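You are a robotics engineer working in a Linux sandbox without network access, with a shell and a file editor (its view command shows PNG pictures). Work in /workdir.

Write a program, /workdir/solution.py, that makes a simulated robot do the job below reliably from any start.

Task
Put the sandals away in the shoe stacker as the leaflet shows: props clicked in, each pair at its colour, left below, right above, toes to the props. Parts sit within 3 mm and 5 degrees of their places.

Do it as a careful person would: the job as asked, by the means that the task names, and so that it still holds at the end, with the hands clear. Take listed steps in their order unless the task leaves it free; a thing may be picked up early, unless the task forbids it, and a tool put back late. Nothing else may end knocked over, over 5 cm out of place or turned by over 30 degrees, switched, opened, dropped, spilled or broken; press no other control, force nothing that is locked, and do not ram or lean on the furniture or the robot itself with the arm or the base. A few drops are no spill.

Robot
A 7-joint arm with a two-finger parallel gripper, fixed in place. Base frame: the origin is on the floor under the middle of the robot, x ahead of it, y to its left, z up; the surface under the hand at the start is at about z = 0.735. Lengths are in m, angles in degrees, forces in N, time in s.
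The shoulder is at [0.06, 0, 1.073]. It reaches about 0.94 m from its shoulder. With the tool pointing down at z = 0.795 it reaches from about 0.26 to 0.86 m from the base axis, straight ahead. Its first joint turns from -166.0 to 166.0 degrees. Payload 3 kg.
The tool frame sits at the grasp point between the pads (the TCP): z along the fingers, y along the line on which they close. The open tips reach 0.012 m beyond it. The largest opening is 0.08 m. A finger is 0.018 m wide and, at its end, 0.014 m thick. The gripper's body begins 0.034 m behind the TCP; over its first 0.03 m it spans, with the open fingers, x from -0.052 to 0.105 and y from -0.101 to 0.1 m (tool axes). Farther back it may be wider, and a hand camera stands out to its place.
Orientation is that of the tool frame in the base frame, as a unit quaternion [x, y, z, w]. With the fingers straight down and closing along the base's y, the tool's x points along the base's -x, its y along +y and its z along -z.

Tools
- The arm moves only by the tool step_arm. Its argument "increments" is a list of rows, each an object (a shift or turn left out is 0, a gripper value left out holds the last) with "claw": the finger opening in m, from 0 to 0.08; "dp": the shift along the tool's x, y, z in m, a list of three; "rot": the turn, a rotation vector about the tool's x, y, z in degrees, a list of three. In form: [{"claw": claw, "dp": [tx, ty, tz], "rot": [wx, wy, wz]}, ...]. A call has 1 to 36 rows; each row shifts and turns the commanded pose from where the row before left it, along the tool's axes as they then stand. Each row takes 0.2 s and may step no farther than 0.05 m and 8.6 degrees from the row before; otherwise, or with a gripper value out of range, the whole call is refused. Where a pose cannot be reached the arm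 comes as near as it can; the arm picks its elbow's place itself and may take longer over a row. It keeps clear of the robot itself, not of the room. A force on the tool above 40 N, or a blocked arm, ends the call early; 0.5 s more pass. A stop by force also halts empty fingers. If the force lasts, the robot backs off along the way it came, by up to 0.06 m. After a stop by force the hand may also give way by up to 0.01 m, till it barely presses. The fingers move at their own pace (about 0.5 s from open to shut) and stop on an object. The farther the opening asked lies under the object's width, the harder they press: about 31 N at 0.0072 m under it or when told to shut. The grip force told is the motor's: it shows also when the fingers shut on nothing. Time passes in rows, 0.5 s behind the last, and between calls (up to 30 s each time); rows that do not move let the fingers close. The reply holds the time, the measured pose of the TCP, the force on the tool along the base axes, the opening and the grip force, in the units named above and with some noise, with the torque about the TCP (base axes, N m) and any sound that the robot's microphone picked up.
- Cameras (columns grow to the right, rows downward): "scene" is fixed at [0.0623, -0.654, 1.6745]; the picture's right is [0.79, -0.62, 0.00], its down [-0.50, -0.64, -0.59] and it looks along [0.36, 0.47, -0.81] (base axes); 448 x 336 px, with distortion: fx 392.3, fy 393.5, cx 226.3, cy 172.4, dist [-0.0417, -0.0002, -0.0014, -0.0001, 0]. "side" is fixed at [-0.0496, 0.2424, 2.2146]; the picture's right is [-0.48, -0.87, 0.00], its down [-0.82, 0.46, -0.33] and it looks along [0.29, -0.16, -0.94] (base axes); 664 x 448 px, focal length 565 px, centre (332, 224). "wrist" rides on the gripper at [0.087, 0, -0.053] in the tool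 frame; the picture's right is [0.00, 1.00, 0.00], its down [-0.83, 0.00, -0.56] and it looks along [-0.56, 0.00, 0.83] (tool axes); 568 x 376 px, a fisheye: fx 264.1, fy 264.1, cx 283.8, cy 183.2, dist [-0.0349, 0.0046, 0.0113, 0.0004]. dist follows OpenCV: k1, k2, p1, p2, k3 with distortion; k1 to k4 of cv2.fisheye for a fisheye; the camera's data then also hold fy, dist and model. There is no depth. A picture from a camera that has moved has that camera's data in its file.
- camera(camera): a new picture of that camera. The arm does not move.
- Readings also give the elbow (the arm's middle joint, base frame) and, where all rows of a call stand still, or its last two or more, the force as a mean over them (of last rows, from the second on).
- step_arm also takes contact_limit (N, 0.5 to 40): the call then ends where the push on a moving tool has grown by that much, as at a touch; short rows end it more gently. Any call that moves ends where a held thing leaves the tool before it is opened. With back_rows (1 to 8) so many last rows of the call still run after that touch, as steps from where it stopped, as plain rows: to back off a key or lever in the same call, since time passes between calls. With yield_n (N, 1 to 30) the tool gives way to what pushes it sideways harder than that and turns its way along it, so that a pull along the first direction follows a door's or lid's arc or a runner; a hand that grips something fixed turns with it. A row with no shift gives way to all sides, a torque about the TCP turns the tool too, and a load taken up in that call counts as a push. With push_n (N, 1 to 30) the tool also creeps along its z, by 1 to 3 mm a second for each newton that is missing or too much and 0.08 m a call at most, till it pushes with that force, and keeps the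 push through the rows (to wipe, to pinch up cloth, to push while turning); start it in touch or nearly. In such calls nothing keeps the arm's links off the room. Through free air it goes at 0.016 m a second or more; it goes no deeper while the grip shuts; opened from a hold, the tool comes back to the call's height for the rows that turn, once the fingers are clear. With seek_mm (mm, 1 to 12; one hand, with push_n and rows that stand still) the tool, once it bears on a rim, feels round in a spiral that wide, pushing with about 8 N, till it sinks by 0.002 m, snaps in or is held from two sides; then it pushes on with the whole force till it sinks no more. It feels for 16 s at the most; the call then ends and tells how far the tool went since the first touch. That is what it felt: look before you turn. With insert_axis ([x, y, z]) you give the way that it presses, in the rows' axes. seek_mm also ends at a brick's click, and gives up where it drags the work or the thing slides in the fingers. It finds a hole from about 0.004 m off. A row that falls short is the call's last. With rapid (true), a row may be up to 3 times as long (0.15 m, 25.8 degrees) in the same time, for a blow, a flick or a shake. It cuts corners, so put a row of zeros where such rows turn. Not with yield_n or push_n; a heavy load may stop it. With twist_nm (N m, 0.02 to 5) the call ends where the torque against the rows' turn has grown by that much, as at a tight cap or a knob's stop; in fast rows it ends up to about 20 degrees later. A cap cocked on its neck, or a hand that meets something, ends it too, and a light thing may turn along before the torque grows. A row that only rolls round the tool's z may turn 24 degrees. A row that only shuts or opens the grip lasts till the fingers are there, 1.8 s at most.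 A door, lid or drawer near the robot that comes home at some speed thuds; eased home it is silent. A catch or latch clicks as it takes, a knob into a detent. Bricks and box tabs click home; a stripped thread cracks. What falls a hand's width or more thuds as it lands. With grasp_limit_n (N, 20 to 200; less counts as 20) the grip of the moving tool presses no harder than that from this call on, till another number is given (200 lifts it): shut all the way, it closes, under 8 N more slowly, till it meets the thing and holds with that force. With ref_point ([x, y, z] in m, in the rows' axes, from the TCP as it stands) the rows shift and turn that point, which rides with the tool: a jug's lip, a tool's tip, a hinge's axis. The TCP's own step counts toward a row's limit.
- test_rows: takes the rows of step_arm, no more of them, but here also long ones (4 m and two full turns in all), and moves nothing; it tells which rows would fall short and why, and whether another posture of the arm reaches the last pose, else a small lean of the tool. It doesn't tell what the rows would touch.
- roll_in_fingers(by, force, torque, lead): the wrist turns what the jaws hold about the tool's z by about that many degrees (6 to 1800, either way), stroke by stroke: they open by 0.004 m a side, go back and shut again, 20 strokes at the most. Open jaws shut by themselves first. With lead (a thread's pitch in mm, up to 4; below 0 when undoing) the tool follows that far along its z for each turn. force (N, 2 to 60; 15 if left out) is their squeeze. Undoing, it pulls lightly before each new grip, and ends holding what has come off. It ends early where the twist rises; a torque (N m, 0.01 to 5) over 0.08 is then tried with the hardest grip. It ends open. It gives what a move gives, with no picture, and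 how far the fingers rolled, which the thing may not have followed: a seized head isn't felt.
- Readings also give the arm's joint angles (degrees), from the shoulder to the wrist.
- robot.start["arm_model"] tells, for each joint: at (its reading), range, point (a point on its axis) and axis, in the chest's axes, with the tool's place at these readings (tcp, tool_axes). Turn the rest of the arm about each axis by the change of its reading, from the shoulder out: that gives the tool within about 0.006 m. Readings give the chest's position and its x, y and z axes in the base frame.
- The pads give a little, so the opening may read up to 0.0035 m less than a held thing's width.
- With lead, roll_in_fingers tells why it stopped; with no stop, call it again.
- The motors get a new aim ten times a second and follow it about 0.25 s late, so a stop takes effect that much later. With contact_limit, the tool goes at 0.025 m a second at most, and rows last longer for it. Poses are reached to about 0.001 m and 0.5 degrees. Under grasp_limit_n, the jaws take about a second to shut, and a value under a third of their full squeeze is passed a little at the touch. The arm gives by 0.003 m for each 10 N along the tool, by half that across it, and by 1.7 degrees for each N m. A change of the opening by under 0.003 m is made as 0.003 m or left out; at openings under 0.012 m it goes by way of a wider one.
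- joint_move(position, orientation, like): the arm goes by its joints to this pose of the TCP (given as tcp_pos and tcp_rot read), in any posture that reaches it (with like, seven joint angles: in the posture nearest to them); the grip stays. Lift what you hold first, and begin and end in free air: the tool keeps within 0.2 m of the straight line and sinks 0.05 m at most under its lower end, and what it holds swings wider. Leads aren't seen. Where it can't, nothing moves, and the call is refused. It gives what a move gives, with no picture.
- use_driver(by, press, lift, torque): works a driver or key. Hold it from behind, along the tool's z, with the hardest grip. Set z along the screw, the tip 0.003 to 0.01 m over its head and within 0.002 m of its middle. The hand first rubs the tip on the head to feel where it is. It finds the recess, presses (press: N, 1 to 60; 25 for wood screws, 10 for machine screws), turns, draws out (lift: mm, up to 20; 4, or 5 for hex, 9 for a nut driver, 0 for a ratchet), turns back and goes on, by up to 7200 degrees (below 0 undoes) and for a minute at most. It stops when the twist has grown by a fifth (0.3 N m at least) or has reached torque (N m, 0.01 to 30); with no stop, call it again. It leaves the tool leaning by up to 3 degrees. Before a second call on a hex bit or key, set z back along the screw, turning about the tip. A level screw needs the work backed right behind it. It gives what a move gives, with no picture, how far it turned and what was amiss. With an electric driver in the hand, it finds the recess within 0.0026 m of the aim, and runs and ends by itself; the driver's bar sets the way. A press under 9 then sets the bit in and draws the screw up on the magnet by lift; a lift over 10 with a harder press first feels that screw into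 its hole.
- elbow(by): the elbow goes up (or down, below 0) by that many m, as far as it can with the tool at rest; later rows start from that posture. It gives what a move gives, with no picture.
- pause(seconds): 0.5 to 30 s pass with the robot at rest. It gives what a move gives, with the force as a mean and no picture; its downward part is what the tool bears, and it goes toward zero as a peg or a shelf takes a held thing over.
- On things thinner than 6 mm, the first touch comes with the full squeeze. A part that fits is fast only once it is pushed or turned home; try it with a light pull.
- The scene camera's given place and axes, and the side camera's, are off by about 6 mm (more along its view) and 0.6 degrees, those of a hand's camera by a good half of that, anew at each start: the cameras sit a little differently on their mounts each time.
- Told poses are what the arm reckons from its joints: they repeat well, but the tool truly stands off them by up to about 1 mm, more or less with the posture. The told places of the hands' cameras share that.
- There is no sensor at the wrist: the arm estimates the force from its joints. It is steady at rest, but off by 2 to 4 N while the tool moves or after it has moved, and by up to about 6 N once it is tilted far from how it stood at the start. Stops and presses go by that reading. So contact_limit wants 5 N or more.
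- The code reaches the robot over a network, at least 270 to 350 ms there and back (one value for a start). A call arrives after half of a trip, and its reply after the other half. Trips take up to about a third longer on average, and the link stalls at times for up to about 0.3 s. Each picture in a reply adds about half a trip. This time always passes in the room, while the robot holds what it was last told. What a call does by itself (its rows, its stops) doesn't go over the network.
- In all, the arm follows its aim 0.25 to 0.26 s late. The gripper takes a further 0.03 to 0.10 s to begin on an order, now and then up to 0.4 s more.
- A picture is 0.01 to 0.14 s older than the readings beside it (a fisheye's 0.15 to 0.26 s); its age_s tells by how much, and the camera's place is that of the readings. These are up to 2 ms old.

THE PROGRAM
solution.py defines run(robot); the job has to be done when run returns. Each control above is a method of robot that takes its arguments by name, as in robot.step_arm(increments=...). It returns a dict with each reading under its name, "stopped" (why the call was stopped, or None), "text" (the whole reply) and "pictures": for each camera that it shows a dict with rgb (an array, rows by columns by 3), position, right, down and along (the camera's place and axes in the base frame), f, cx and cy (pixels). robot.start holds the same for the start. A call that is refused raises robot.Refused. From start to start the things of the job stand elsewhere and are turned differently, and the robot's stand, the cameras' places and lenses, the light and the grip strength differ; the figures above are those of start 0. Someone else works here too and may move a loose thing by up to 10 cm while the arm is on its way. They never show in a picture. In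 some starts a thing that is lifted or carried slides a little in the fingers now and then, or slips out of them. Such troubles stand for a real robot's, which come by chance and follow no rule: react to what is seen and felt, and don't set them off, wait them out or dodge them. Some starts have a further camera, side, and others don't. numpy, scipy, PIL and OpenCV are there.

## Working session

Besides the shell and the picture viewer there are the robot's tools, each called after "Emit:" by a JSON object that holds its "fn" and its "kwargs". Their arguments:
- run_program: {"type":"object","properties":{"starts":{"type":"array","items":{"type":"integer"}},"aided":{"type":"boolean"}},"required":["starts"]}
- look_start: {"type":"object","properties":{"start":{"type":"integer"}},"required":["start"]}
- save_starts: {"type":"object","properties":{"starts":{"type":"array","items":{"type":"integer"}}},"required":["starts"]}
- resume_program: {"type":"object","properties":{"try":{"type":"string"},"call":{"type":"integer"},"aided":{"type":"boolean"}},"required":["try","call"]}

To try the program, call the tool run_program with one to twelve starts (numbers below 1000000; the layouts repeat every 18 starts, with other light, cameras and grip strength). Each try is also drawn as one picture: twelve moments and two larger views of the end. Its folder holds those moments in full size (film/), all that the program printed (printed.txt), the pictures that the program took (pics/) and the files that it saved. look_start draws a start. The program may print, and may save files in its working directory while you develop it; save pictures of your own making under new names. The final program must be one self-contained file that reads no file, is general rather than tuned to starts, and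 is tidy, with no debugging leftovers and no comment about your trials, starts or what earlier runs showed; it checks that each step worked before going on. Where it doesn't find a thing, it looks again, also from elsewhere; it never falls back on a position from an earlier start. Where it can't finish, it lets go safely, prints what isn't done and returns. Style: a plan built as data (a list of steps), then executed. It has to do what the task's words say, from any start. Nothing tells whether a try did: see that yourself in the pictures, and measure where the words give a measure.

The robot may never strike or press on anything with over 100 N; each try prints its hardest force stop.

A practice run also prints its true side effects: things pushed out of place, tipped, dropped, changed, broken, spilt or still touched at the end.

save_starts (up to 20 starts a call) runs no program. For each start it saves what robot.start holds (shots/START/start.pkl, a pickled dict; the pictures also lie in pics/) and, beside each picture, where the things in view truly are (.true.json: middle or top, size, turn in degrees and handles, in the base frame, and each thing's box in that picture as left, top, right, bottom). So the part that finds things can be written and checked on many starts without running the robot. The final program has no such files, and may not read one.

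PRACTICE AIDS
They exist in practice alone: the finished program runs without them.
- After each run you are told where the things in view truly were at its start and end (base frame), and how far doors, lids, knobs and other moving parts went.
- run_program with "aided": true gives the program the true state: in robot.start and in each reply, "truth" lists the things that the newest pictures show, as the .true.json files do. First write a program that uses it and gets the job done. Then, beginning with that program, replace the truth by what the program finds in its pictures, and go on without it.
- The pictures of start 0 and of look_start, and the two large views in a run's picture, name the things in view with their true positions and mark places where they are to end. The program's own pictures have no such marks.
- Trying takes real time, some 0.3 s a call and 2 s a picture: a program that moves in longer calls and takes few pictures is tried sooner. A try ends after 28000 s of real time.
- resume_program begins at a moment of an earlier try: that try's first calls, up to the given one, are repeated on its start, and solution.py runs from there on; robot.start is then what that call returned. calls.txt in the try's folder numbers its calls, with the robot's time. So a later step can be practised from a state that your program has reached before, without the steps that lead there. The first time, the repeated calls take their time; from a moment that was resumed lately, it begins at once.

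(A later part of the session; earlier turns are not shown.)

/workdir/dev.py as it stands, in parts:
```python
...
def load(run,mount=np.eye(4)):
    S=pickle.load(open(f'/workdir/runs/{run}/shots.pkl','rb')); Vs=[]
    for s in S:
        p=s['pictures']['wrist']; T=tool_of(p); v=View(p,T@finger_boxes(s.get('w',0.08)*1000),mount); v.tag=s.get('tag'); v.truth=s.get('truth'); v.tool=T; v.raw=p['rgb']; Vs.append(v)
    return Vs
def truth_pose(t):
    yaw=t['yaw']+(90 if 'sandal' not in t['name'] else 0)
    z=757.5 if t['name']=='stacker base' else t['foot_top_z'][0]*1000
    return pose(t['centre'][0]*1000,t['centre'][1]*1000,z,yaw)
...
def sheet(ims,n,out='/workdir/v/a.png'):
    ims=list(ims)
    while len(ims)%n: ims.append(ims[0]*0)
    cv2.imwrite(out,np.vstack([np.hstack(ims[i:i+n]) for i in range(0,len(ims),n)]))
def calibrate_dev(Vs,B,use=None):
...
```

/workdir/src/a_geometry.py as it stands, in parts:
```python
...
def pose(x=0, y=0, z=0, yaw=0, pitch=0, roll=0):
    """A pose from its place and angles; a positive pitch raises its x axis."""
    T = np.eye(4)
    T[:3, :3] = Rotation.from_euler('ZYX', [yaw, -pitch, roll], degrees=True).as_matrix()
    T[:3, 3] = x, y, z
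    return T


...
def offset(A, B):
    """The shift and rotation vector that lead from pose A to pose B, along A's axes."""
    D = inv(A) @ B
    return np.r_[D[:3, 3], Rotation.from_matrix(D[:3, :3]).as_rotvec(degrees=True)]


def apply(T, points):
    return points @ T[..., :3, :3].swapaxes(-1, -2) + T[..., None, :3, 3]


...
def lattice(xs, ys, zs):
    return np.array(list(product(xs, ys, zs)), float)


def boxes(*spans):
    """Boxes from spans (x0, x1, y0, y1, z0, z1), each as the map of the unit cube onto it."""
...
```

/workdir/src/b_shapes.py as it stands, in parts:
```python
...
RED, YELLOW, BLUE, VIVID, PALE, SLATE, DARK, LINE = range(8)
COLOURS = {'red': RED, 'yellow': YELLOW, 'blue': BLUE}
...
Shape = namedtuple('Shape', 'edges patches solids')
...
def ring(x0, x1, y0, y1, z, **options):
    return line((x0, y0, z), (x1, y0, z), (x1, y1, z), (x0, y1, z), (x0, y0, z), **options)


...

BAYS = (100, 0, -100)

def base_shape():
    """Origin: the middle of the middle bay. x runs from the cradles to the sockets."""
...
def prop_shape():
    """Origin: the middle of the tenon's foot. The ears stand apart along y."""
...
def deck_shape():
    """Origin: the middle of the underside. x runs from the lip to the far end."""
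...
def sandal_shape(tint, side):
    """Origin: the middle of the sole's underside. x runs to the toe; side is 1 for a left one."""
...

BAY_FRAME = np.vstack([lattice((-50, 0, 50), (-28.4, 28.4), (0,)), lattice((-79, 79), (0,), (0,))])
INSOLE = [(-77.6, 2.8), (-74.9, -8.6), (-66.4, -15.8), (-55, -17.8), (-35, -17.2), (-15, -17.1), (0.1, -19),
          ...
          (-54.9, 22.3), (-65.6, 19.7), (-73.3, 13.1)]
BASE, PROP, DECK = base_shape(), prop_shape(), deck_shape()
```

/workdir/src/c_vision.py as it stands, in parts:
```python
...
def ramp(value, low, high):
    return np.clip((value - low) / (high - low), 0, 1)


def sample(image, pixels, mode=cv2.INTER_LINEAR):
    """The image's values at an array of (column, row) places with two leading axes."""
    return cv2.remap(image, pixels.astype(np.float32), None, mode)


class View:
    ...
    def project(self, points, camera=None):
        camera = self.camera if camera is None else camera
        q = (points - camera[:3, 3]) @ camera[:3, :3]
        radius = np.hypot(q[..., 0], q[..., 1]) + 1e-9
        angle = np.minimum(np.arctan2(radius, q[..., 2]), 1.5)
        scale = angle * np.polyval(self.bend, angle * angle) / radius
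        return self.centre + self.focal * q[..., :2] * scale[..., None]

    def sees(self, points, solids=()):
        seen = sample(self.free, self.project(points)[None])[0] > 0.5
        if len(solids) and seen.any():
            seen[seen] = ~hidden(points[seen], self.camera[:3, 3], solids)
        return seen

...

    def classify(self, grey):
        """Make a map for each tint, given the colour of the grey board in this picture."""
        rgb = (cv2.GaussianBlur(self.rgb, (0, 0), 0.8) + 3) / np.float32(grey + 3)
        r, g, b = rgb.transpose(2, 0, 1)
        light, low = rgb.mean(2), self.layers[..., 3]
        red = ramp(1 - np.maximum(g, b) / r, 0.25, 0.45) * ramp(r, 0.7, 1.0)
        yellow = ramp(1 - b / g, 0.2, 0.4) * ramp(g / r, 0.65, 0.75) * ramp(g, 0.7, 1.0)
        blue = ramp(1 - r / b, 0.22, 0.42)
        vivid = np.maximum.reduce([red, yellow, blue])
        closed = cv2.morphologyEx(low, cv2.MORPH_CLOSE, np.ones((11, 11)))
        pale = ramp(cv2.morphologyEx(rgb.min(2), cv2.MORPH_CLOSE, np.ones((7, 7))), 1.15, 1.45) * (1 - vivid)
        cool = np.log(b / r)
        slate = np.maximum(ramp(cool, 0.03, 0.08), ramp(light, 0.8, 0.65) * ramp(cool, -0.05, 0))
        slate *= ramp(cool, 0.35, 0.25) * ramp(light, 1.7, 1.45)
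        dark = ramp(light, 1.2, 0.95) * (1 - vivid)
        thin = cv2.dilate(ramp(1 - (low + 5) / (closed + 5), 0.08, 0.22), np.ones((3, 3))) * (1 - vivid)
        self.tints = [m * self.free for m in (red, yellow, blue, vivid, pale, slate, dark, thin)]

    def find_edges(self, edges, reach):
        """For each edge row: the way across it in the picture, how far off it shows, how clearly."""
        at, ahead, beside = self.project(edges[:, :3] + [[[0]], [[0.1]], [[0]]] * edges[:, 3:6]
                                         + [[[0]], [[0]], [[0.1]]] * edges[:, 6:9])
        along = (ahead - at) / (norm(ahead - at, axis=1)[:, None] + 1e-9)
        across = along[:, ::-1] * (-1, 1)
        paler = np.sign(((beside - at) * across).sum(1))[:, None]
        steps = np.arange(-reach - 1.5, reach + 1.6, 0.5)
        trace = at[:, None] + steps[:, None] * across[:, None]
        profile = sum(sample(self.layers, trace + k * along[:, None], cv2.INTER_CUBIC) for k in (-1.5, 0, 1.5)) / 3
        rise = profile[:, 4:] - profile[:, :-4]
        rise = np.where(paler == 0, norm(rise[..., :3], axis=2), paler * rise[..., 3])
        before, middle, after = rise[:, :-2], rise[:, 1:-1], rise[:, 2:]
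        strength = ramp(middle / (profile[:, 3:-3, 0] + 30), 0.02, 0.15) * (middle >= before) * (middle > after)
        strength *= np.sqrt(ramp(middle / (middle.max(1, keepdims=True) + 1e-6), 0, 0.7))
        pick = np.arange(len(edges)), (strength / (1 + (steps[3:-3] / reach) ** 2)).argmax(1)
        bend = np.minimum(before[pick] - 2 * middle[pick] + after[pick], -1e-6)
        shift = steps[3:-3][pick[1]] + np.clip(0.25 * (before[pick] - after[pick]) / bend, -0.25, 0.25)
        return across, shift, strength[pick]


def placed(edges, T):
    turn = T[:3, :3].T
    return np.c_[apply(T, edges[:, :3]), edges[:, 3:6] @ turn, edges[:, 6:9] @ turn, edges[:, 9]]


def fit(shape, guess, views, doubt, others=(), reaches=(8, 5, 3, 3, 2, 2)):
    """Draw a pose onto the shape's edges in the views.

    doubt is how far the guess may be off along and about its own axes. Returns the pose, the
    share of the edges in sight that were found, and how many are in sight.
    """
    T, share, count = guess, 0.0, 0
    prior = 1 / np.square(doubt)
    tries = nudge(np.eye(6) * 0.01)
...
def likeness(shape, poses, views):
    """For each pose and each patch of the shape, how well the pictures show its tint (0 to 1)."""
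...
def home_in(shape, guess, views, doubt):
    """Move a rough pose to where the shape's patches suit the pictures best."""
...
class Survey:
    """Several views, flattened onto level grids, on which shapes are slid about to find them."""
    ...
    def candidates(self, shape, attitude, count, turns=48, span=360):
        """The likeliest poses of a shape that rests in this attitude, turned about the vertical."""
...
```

View /workdir/v/a.png

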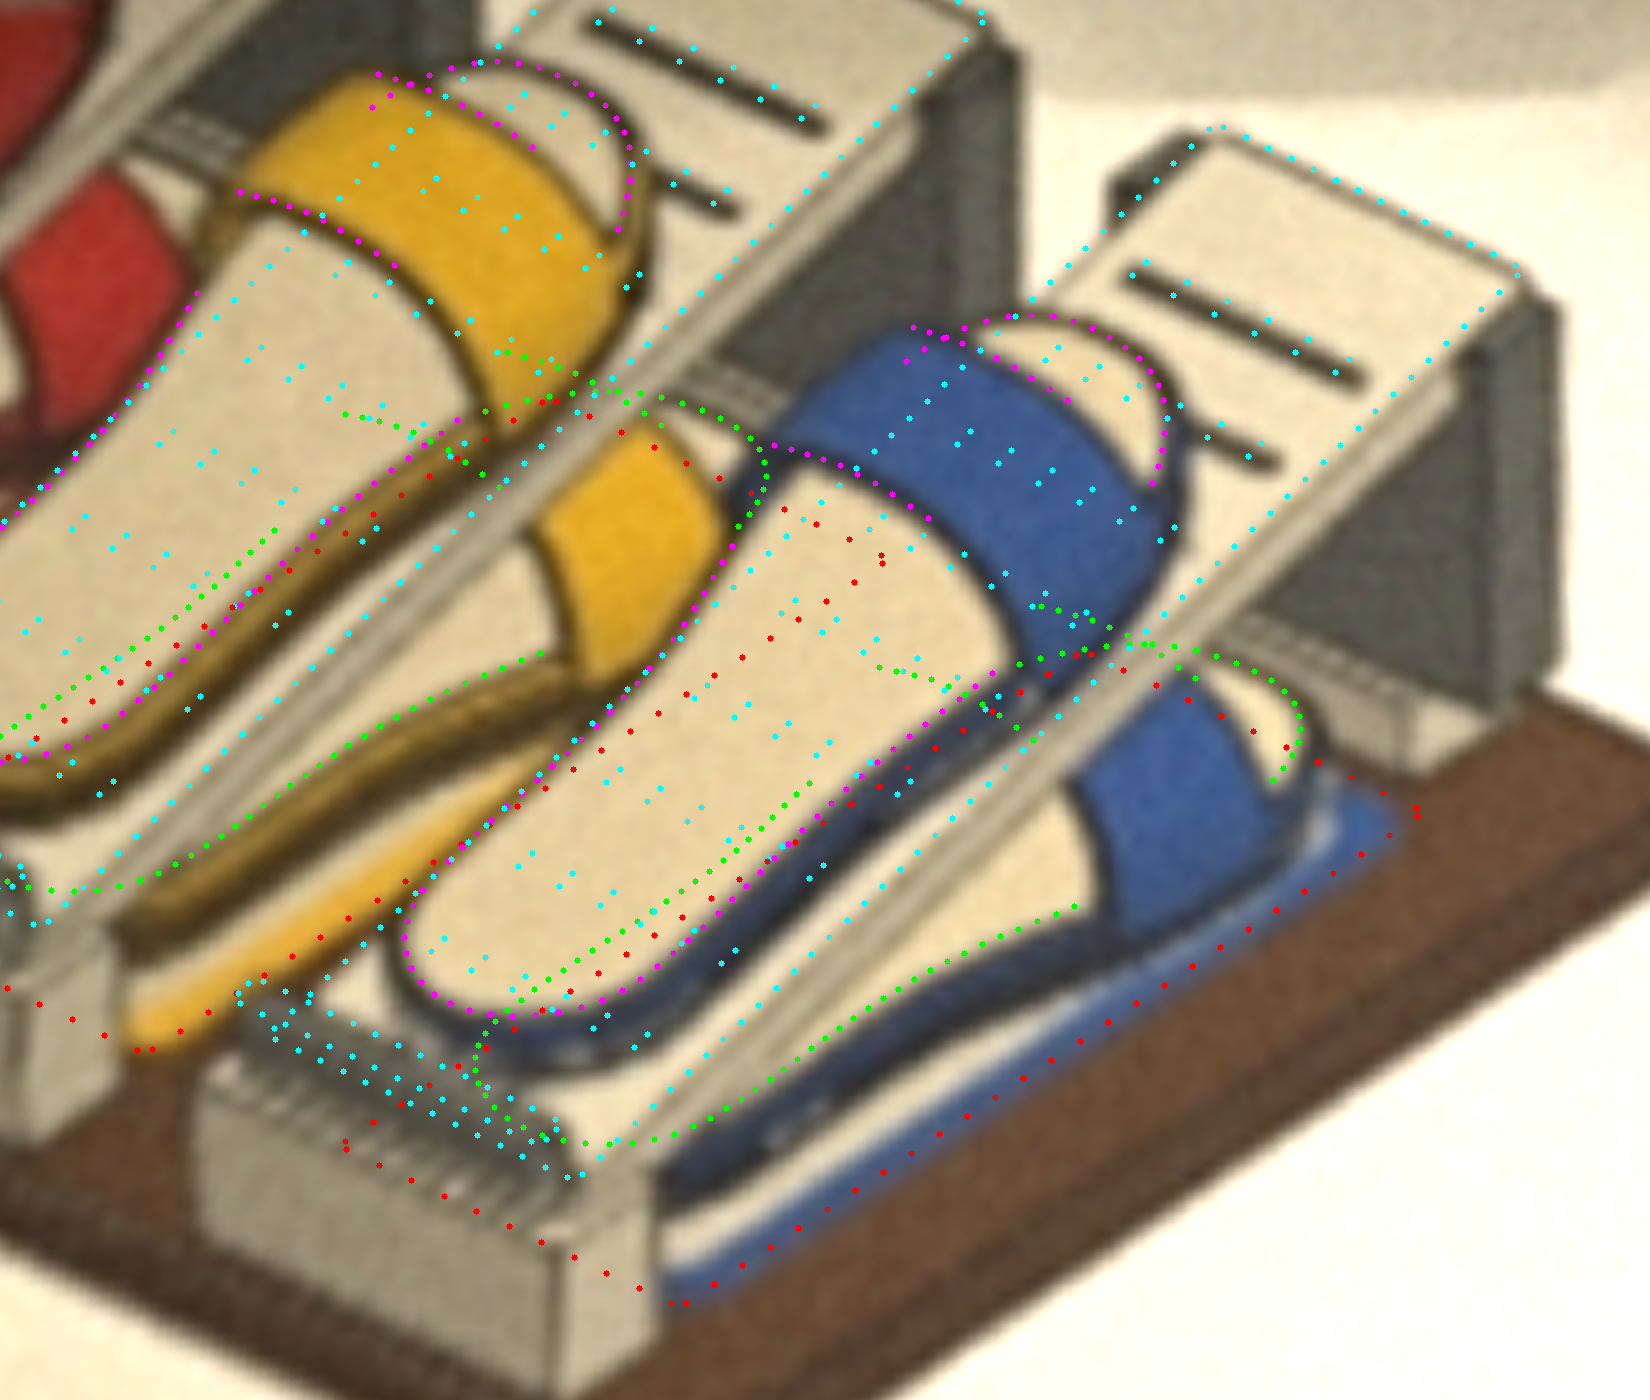

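```bash
cd /workdir
python3 - <<'E'
s=open('src/b_shapes.py').read()
s=s.replace('''BAY_FRAME = np''','''def leaflet_shape():
    """Origin: the middle of the bottom edge. It is known by its dark picture of the stacker from above."""
    face = pose(pitch=60)
    patches = [(lattice((73,), (y,), (0,)), tint, 0.5) for y, tint in ((-82, RED), (-126, YELLOW), (-170, BLUE))]
    patches += [(lattice((30, 70, 110), (-62, -104, -148, -190), (0,)), DARK, 1),
                (lattice((10, 45, 100), (-48, -82, -126, -170, -202), (0,)), PALE, 1)]
    return Shape(placed(ring(17.5, 121.5, -194.5, -57, 0, paler=-1), face),
                 [(apply(face, points), tint, weight) for points, tint, weight in patches],
                 face @ boxes((0, 306, -210, 210, -12, -1)))


BAY_FRAME = np''').replace("BASE, PROP, DECK = base_shape(), prop_shape(), deck_shape()","BASE, PROP, DECK, LEAFLET = base_shape(), prop_shape(), deck_shape(), leaflet_shape()")
c=open('src/c_vision.py').read()
a=c.index('def placed('); b=c.index('def fit(')
pl=c[a:b]; c=c[:a]+c[b:]
s=s.replace("BAYS = (100, 0, -100)",pl+"BAYS = (100, 0, -100)")
open('src/b_shapes.py','w').write(s); open('src/c_vision.py','w').write(c)
E
cat > t5.py <<'E'
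from dev import *
def board_grey(Vs,B):
    P=apply(B,lattice(np.arange(-215,115,12),np.r_[-440:-165:12,165:440:12],(-14.5,)))
    c=np.vstack([sample(v.rgb,v.project(P)[None])[0][v.sees(P)] for v in Vs]); 
    m=np.median(c,0)
    for _ in range(3): m=np.median(c[abs(np.log((c+3)/(m+3))).max(1)<0.2],0)
    return m
for run in sys.argv[1:]:
    Vs=load(run)[:4]; t0=time.time()
    for v in Vs: v.classify(0.6*np.median(v.rgb[v.free>0],axis=0))
    S=Survey(Vs[:1],pose(400,200,757.5),(400,560)); c=S.candidates(BASE,np.eye(4),4,turns=60)
    tr={(t['name'],tuple(t['centre'])):t for v in Vs for t in v.truth}.values(); B=truth_pose([t for t in tr if t['name']=='stacker base'][0])
    print(run,'base',[(round(float(m),2),offset(B,T)[[0,1,5]].round().tolist()) for m,T in c[:3]],round(time.time()-t0,1))
    B,x,n,r=calibrate_dev(Vs,B); g=board_grey(Vs[1:],B); print(g)
    for v in Vs: v.classify(g)
    S=Survey(Vs[1:],B@pose(-30,0,-14.5),(300,600))
    def show(name,shape,cands,doubt,fd,n):
        for m,T in cands:
            t0=time.time(); T1=home_in(shape,T,S.views,np.array(doubt)); T2,sh,cnt=fit(shape,T1,S.views,fd,B@BASE.solids)
            t=min([t for t in tr if name in t['name']],key=lambda t:norm(truth_pose(t)[:3,3]-T2[:3,3])); O=truth_pose(t)
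            e=offset(O,T2); e0=offset(O,T)
            if name=='prop' and abs(e[5])>90: e=offset(O@pose(yaw=180),T2)
            print('  %s %.2f share %.2f n %d'%(n,m,sh,cnt),likeness(shape,T2[None],S.views)[0],e.round(1) if norm(e[:3])<40 else 'false')
    t0=time.time()
    show('prop',PROP,S.candidates(PROP,np.eye(4),6,24,180),(4,4,1,1,1,6),(4,4,.3,.3,.3,5),'prop')
    show('stacker deck',DECK,S.candidates(DECK,np.eye(4),7),(4,4,1,1,1,4),(4,4,.3,.3,.3,5),'deck')
    for col,tint in COLOURS.items():
        c=S.candidates(sandal_shape(tint,1),np.eye(4),3)
        for side in (1,-1): show(col,sandal_shape(tint,side),c,(4,4,2,2,2,5),(4,4,2,2,2,5),col+' '+'LR'[side<0])
    SL=Survey(Vs,B@pose(220,0,-22.5),(150,200)); c=SL.candidates(LEAFLET,pose(yaw=-32),2,16,64)
    l=[t for t in tr if 'leaflet' in t['name']]
    for m,T in c:
        T2,sh,cnt=fit(LEAFLET,home_in(LEAFLET,T,Vs,np.array((4,4,.1,.1,.1,4))),Vs,(5,5,1,.3,.3,5)); print('  leaflet',m,sh,cnt,offset(truth_pose(l[0]),T2).round(1) if l else None)
    print(time.time()-t0)
E
python3 t5.py 005_start1 005_start15
```

```text
005_start1 base [(4.14, [-6.0, 1.0, -3.0]), (3.51, [-4.0, 100.0, -3.0]), (3.47, [-1.0, 1.0, 177.0])] 0.4
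[108.68 102.74  90.77]
  prop 1.44 share 0.66 n 355 [0.95 0.6 ] [ 0.3  3.  -0.2 -0.5  0.3 -0.3]
  prop 1.42 share 0.68 n 442 [0.97 0.63] [ 0.4  3.4 -0.3 -0.   0.2 -0.4]
  prop 1.29 share 0.63 n 364 [0.87 0.57] [0.5 3.2 0.3 0.  0.4 0.1]
  prop 1.16 share 0.67 n 442 [0.97 0.64] [ 0.8  2.9  0.  -0.5 -0.1 -0.1]
  prop 1.11 share 0.21 n 462 [0.76 0.55] [  1.2 -18.    0.2   0.3   0.2  58.2]
  prop 1.11 share 0.27 n 375 [0.75 0.52] [-5.7 -3.4 -0.1 -0.1  0.1 26.1]
  deck 2.89 share 0.81 n 685 [1.   0.82 1.   0.83] [-4.2  0.8 -0.  -0.3 -0.1  0. ]
  deck 2.81 share 0.83 n 703 [0.98 0.86 1.   0.97] [-3.3  0.3  0.  -0.2 -0.2 -0. ]
  deck 2.63 share 0.88 n 758 [1.   0.69 1.   0.88] [-1.7 -3.6 -0.3  0.  -0.3  0.2]
  deck 2.55 share 0.67 n 696 [0.87 0.76 0.85 0.9 ] [ 20.3   0.2   0.3   0.5   0.6 180. ]
  deck 2.53 share 0.66 n 767 [0.91 0.62 1.   0.76] [ 21.8  -3.6  -0.3   0.5  -0.3 179.9]
  deck 2.51 share 0.75 n 698 [0.94 0.82 0.45 0.92] [  -0.4    0.7   -0.4    0.5   -0.4 -180. ]
  deck 2.20 share 0.60 n 668 [0.83 0.69 1.   0.74] false
  red L 3.24 share 0.89 n 182 [0.7  0.88 0.35 0.99] [ 1.  -3.2 -1.7  1.7 -0.2 -0. ]
  red L 3.19 share 0.82 n 197 [0.79 0.45 0.22 1.  ] [-0.  -1.4 -1.   1.2  1.  -0.2]
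  red L 2.81 share 0.11 n 188 [0.87 0.89 0.04 0.  ] false
  red R 3.24 share 0.76 n 172 [0.66 0.88 0.36 1.  ] [ 1.3  0.4 -2.1 -0.8  0.8 -0.3]
  red R 3.19 share 0.95 n 197 [0.93 0.45 0.32 1.  ] [ 0.2  3.5 -0.6  1.   0.4 -0. ]
  red R 2.81 share 0.10 n 184 [0.89 0.84 0.11 0.  ] false
  yellow L 3.64 share 0.57 n 200 [0.98 0.88 0.29 1.  ] [ 1.4  1.7 -1.4 -1.2  0.   4.4]
  yellow L 3.22 share 0.97 n 201 [1.   0.4  0.35 1.  ] [ 0.  -3.8 -1.  -1.1  0.3  0.3]
  yellow L 2.53 share 0.21 n 204 [0.95 0.28 0.23 0.33] false
  yellow R 3.64 share 0.94 n 201 [1.   0.84 0.38 1.  ] [ 1.3  3.3 -1.3  0.8  0.4 -0.3]
  yellow R 3.22 share 0.74 n 200 [0.9  0.39 0.24 1.  ] [ 0.1  1.3 -0.8 -0.8  0.1  0.5]
  yellow R 2.53 share 0.23 n 204 [1.   0.27 0.22 0.33] false
  blue L 3.63 share 0.60 n 203 [1.   0.88 0.15 1.  ] [ 1.6  3.5 -1.7 -0.9 -0.2  4.7]
  blue L 2.97 share 0.99 n 162 [0.99 0.32 0.29 1.  ] [ 3.5 -2.2 -1.1 -0.7  0.2  0.6]
  blue L 2.95 share 0.23 n 223 [1.   0.49 0.2  0.02] false
  blue R 3.63 share 0.95 n 203 [1.   0.89 0.26 1.  ] [ 1.5  4.5 -0.6 -0.1  0.6 -0.3]
  blue R 2.97 share 0.78 n 160 [1.   0.31 0.24 1.  ] [ 3.3  2.5 -1.  -0.1 -0.  -0.2]
  blue R 2.95 share 0.26 n 221 [1.   0.5  0.21 0.24] false
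  leaflet 2.6123815 0.9946415425683446 149 [-103.     1.6    0.1   -0.1   -0.    -0.3]
  leaflet 1.8808099 0.9796295915033695 148 [-101.4    2.    -0.4   -0.1   -0.    -0.9]
4.253343105316162
005_start15 base [(3.53, [-11.0, 0.0, 0.0]), (3.23, [1.0, 100.0, 0.0]), (2.86, [-83.0, 4.0, -6.0])] 0.3
[148.63 137.31 121.97]
  prop 1.43 share 0.85 n 372 [0.99 0.45] [ 0.7 -0.7  0.5 -0.4  0.3 -0.1]
  prop 1.41 share 0.82 n 447 [0.93 0.63] [ 1.  -0.4  0.  -0.2 -0.4 -0.1]
  prop 1.27 share 0.80 n 368 [0.87 0.54] [ 0.5 -0.  -0.1 -0.3  0.5 -0.1]
  prop 1.19 share 0.86 n 376 [0.99 0.44] [ 0.5  0.1 -0.4  0.4  0.4 -0.4]
  prop 1.15 share 0.32 n 460 [0.81 0.55] [12.2  6.5  0.   0.2  0.5 28.8]
  prop 1.08 share 0.28 n 374 [0.75 0.56] [  1.3 -15.   -0.1  -0.4  -0.2  25.9]
  deck 2.86 share 0.86 n 759 [1.   1.   1.   0.88] [-1.2  0.1 -0.1  0.   0.   0. ]
  deck 2.86 share 0.87 n 698 [1.   0.98 0.9  0.79] [-0.3  0.8 -0.   0.  -0.1  0.1]
  deck 2.85 share 0.86 n 698 [1.   1.   1.   0.88] [-0.4  0.8  0.1 -0.  -0.  -0. ]
  deck 2.67 share 0.63 n 767 [0.93 0.89 1.   0.71] [ 22.3   0.2   0.1   0.8  -0.1 179.8]
  deck 2.59 share 0.78 n 705 [0.98 0.98 0.47 0.89] [   3.3    0.8   -0.1   -0.1   -0.4 -179.9]
  deck 2.42 share 0.78 n 705 [0.87 1.   0.51 1.  ] [  3.2   0.8  -0.1  -0.    0.1 180. ]
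  deck 2.25 share 0.62 n 684 [0.83 0.81 1.   0.8 ] false
  red L 3.56 share 0.96 n 204 [0.98 0.84 0.43 1.  ] [ 1.3 -1.1 -0.9  0.  -0.5  0.4]
  red L 3.21 share 0.79 n 205 [0.76 0.52 0.37 1.  ] [ 1.7 -4.5 -0.1  1.3 -0.   0.1]
  red L 2.86 share 0.33 n 244 [0.99 0.45 0.26 0.61] false
  red R 3.56 share 0.74 n 200 [1.   0.81 0.23 1.  ] [ 1.9  4.2 -0.4 -0.3 -0.7  0.5]
  red R 3.21 share 0.98 n 208 [0.95 0.53 0.48 1.  ] [ 1.5  0.4 -0.1  0.1  0.3  0.2]
  red R 2.86 share 0.27 n 244 [0.89 0.43 0.29 0.71] false
  yellow L 3.75 share 0.67 n 200 [1.   0.85 0.28 1.  ] [ 1.8 -3.5 -1.2  0.4 -1.   0.4]
  yellow L 3.15 share 0.98 n 201 [1.   0.44 0.45 1.  ] [-0.9 -1.  -0.1 -0.7  0.3  0.2]
  yellow L 2.61 share 0.23 n 204 [0.91 0.29 0.23 0.34] false
  yellow R 3.75 share 0.93 n 201 [1.   0.87 0.48 1.  ] [ 1.5  1.1 -0.9  0.5 -0.4 -0.3]
  yellow R 3.15 share 0.75 n 201 [0.93 0.43 0.28 1.  ] [-0.7  4.3  0.2 -0.6  0.2  0.7]
  yellow R 2.61 share 0.24 n 204 [1.   0.28 0.28 0.34] false
  blue L 3.42 share 0.83 n 197 [0.73 0.9  0.34 1.  ] [ 0.5 -4.  -1.5 -0.1  0.2  0.2]
  blue L 2.99 share 0.16 n 163 [0.79 0.8  0.17 0.  ] false
  blue L 2.91 share 0.93 n 129 [0.82 0.36 0.4  1.  ] [-1.3 -3.2  9.  -2.7  0.8 -2.3]
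  blue R 3.42 share 0.93 n 197 [0.91 0.9  0.43 1.  ] [-0.2  0.9 -0.5 -0.4 -0.2  0.3]
  blue R 2.99 share 0.18 n 161 [0.86 0.81 0.15 0.  ] false
  blue R 2.91 share 0.91 n 126 [0.66 0.35 0.39 1.  ] [-1.1  0.9 10.  -2.5 -0.6 -3.4]
  leaflet 1.927732 1.0 138 [-100.2    1.1    0.5    0.    -0.     0.4]
  leaflet 1.7641157 1.0 138 [-98.7   1.    0.3   0.   -0.1  -0.2]
2.9679408073425293
```

```bash
cd /workdir && cat > t6.py <<'E'
from dev import *
ims=[]
for run,i,g in (('005_start1',1,(108,102,90)),('005_start15',1,(148,137,122)),('005_start5',2,(105,99,84))):
    v=load(run)[i]; v.classify(np.array(g)); t=v.tints
    a=np.dstack([t[BLUE],t[YELLOW],np.maximum(t[RED],t[YELLOW])])*255+(t[PALE]*110)[...,None]
    b=np.dstack([t[SLATE],t[LINE],t[DARK]*0.4])*255
    ims+=[np.clip(x,0,255).astype(np.uint8)[::-1,::-1][40:] for x in (v.raw[...,::-1],a,b)]
sheet(ims,3)
E
python3 t6.py
```

```text
(no output)
```

View /workdir/v/a.png

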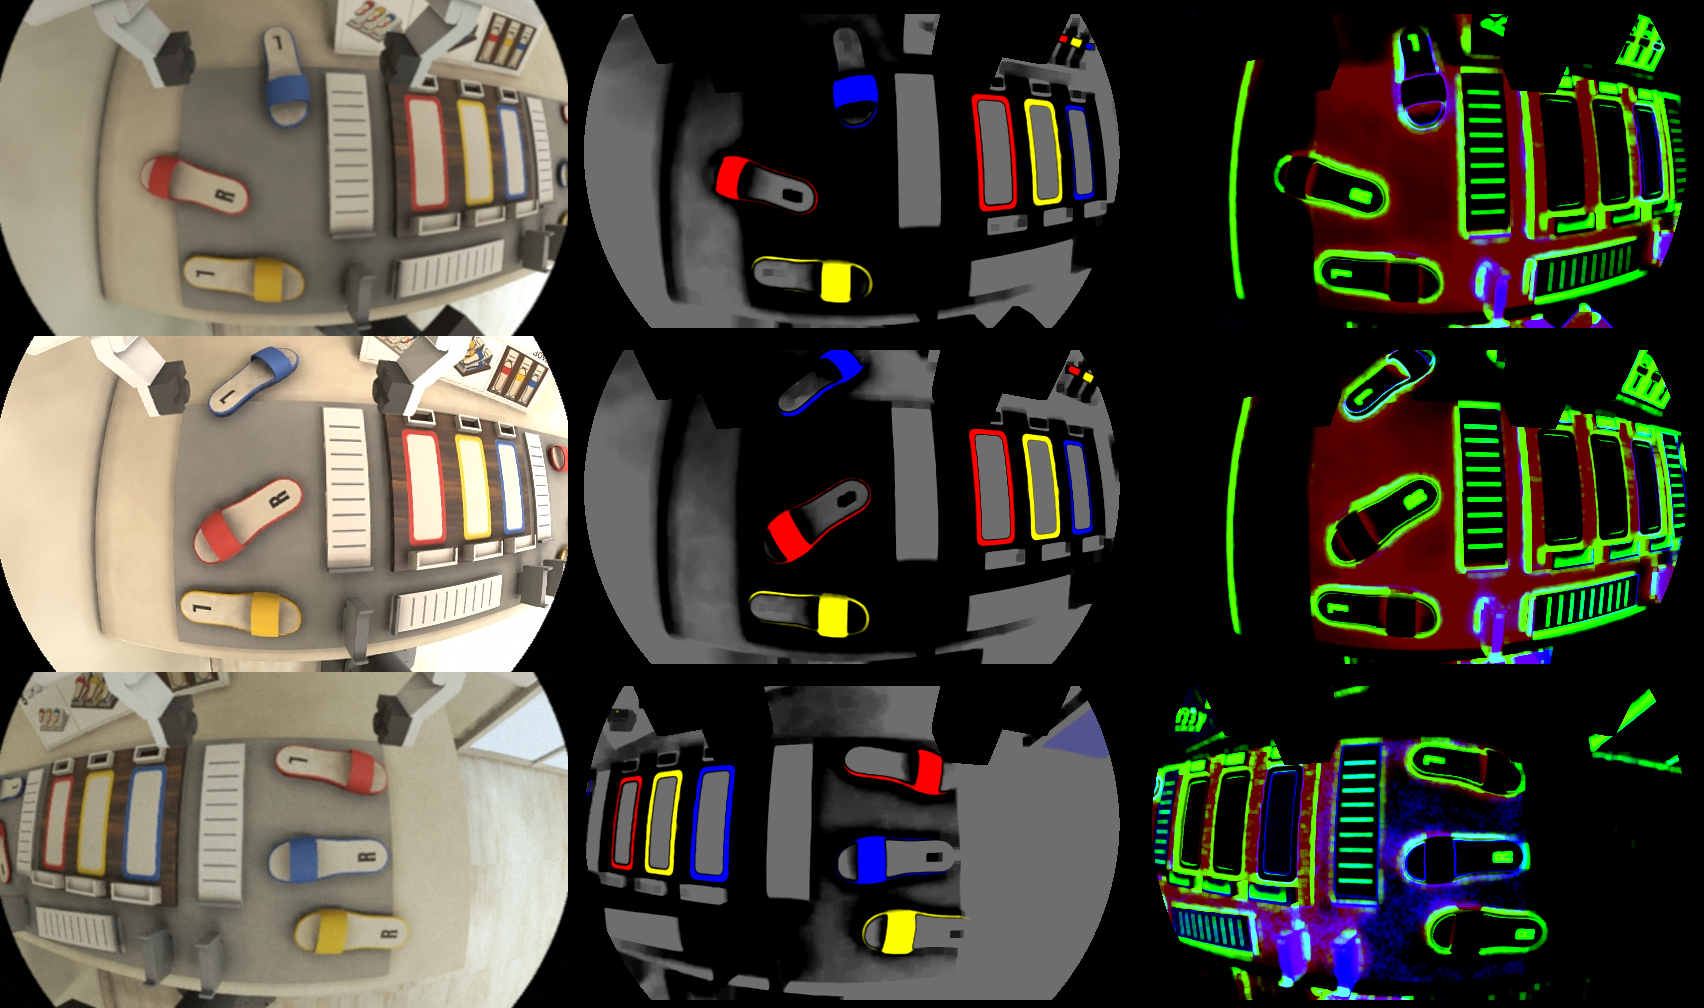

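```bash
cd /workdir && cat > t7.py <<'E'
from dev import *
for run in ('004_start0','005_start1','005_start15','005_start5','005_start7','005_start3','006_start8'):
    Vs=load(run)[:7]; tr={(t['name'],tuple(t['centre'])):t for v in Vs for t in v.truth}.values(); B=truth_pose([t for t in tr if t['name']=='stacker base'][0])
    G=lattice(np.arange(-215,115,12),np.r_[-440:-165:12,165:440:12],(-14.5,)); P=apply(B,G); X=[];Y=[]
    for i,v in enumerate(Vs):
        s=v.sees(P); uv=v.project(P[s]); c=sample(v.rgb,uv[None])[0]; r2=np.square((uv-v.centre)/264).sum(1)
        X.append(np.c_[np.ones(s.sum()),G[s,0]/300,G[s,1]/300,r2,np.tile(np.eye(7)[i][1:],(s.sum(),1))]); Y.append(np.log(c+3))
    X=np.vstack(X);Y=np.vstack(Y); res=Y-np.median(Y,0)
    for sc in (0.3,0.2,0.15,0.1,0.08,0.08):
        w=1/(1+(abs(res).max(1)/sc)**2)**2; A=np.linalg.solve(X.T*w@X+np.eye(10)*0.1,X.T*w@Y); res=Y-X@A
    print(run,np.exp(A[0]).round(),'u,v,r2',A[1:4].mean(1),'views',A[4:].mean(1),'cool',(A[1:,2]-A[1:,0]).round(3),np.median(abs(res)).round(3))
E
python3 t7.py
```

```text
004_start0 [105. 100.  88.] u,v,r2 [-0.   -0.08  0.17] views [-0.12  0.05  0.11 -0.   -0.2  -0.2 ] cool [-0.01 -0.01  0.   -0.   -0.   -0.   -0.    0.01  0.04] 0.17
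005_start1 [102.  97.  86.] u,v,r2 [ 0.06 -0.1   0.14] views [ 0.18  0.17  0.08  0.01  0.01 -0.02] cool [ 0.   -0.01 -0.02 -0.   -0.   -0.   -0.01 -0.    0.  ] 0.182
005_start15 [161. 151. 137.] u,v,r2 [ 0.13 -0.1   0.18] views [-0.01  0.04 -0.06 -0.03 -0.23 -0.14] cool [-0.01 -0.01 -0.01 -0.02 -0.01 -0.01  0.   -0.01 -0.01] 0.177
005_start5 [120. 115. 100.] u,v,r2 [ 0.02 -0.07  0.25] views [-0.05  0.01 -0.09 -0.08  0.12 -0.05] cool [-0.02 -0.01 -0.01  0.   -0.    0.    0.01 -0.07 -0.04] 0.18
005_start7 [105. 102.  93.] u,v,r2 [-0.04 -0.08  0.21] views [ 0.03  0.08  0.02 -0.11 -0.21 -0.2 ] cool [-0.01 -0.02 -0.01  0.    0.    0.   -0.   -0.01  0.  ] 0.188
005_start3 [104. 100.  92.] u,v,r2 [ 0.04 -0.09  0.12] views [ 0.05  0.01  0.05 -0.04 -0.11 -0.11] cool [-0.02 -0.02 -0.01 -0.01 -0.01 -0.   -0.    0.    0.01] 0.21
006_start8 [105. 104.  97.] u,v,r2 [-0.03 -0.08  0.27] views [ 0.03 -0.08 -0.04 -0.02  0.01 -0.06] cool [-0.01 -0.01 -0.01 -0.    0.   -0.01 -0.01  0.01  0.  ] 0.183
```

```bash
cd /workdir && python3 - <<'E'
c=open('src/c_vision.py').read()
a=c.index('    def classify('); b=c.index('    def find_edges(')
c=c[:a]+'''    def classify(self, grey):
        """Make a map for each tint. Colours count relative to the grey board as it is lit nearby."""
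        rgb = (cv2.GaussianBlur(self.rgb, (0, 0), 0.8) + 3) / np.float32(grey + 3)
        coarse = np.log(rgb[::4, ::4])
        level = coarse.mean(2, keepdims=True)
        board = (abs(coarse - level).max(2) < 0.035) * (abs(level[..., 0]) < 0.42) * self.free[::4, ::4]
        sums = cv2.GaussianBlur(np.dstack([coarse * board[..., None], board]), (0, 0), 14)
        rgb /= cv2.resize(np.exp(sums[..., :3] / (sums[..., 3:] + 0.02)), rgb.shape[1::-1])
        r, g, b = rgb.transpose(2, 0, 1)
        light, low, cool = rgb.mean(2), self.layers[..., 3], np.log(b / r)
        red = ramp(1 - np.maximum(g, b) / r, 0.25, 0.45) * ramp(r, 0.7, 1.0)
        yellow = ramp(1 - b / g, 0.2, 0.4) * ramp(g / r, 0.65, 0.75) * ramp(g, 0.7, 1.0)
        blue = ramp(1 - r / b, 0.22, 0.42)
        vivid = np.maximum.reduce([red, yellow, blue])
        pale = ramp(cv2.morphologyEx(light, cv2.MORPH_CLOSE, np.ones((7, 7))), 1.15, 1.45) * (1 - vivid)
        slate = np.maximum(ramp(cool, 0.025, 0.075), ramp(light, 0.8, 0.65) * ramp(cool, -0.05, 0))
        slate *= ramp(cool, 0.35, 0.25) * ramp(light, 1.6, 1.35)
        dark = ramp(light, 1.3, 1.0) * (1 - vivid)
        around = cv2.morphologyEx(low, cv2.MORPH_CLOSE, np.ones((11, 11)))
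        thin = cv2.dilate(ramp(1 - (low + 5) / (around + 5), 0.08, 0.22), np.ones((3, 3))) * pale
        self.tints = [m * self.free for m in (red, yellow, blue, vivid, pale, slate, dark, thin)]

'''+c[b:]
open('src/c_vision.py','w').write(c)
E
sed -i "s/('005_start5',2,(105,99,84)))/('005_start5',2,(105,99,84)),('005_start3',4,(100,96,87)))/" t6.py; python3 t6.py
```

```text
(no output)
```

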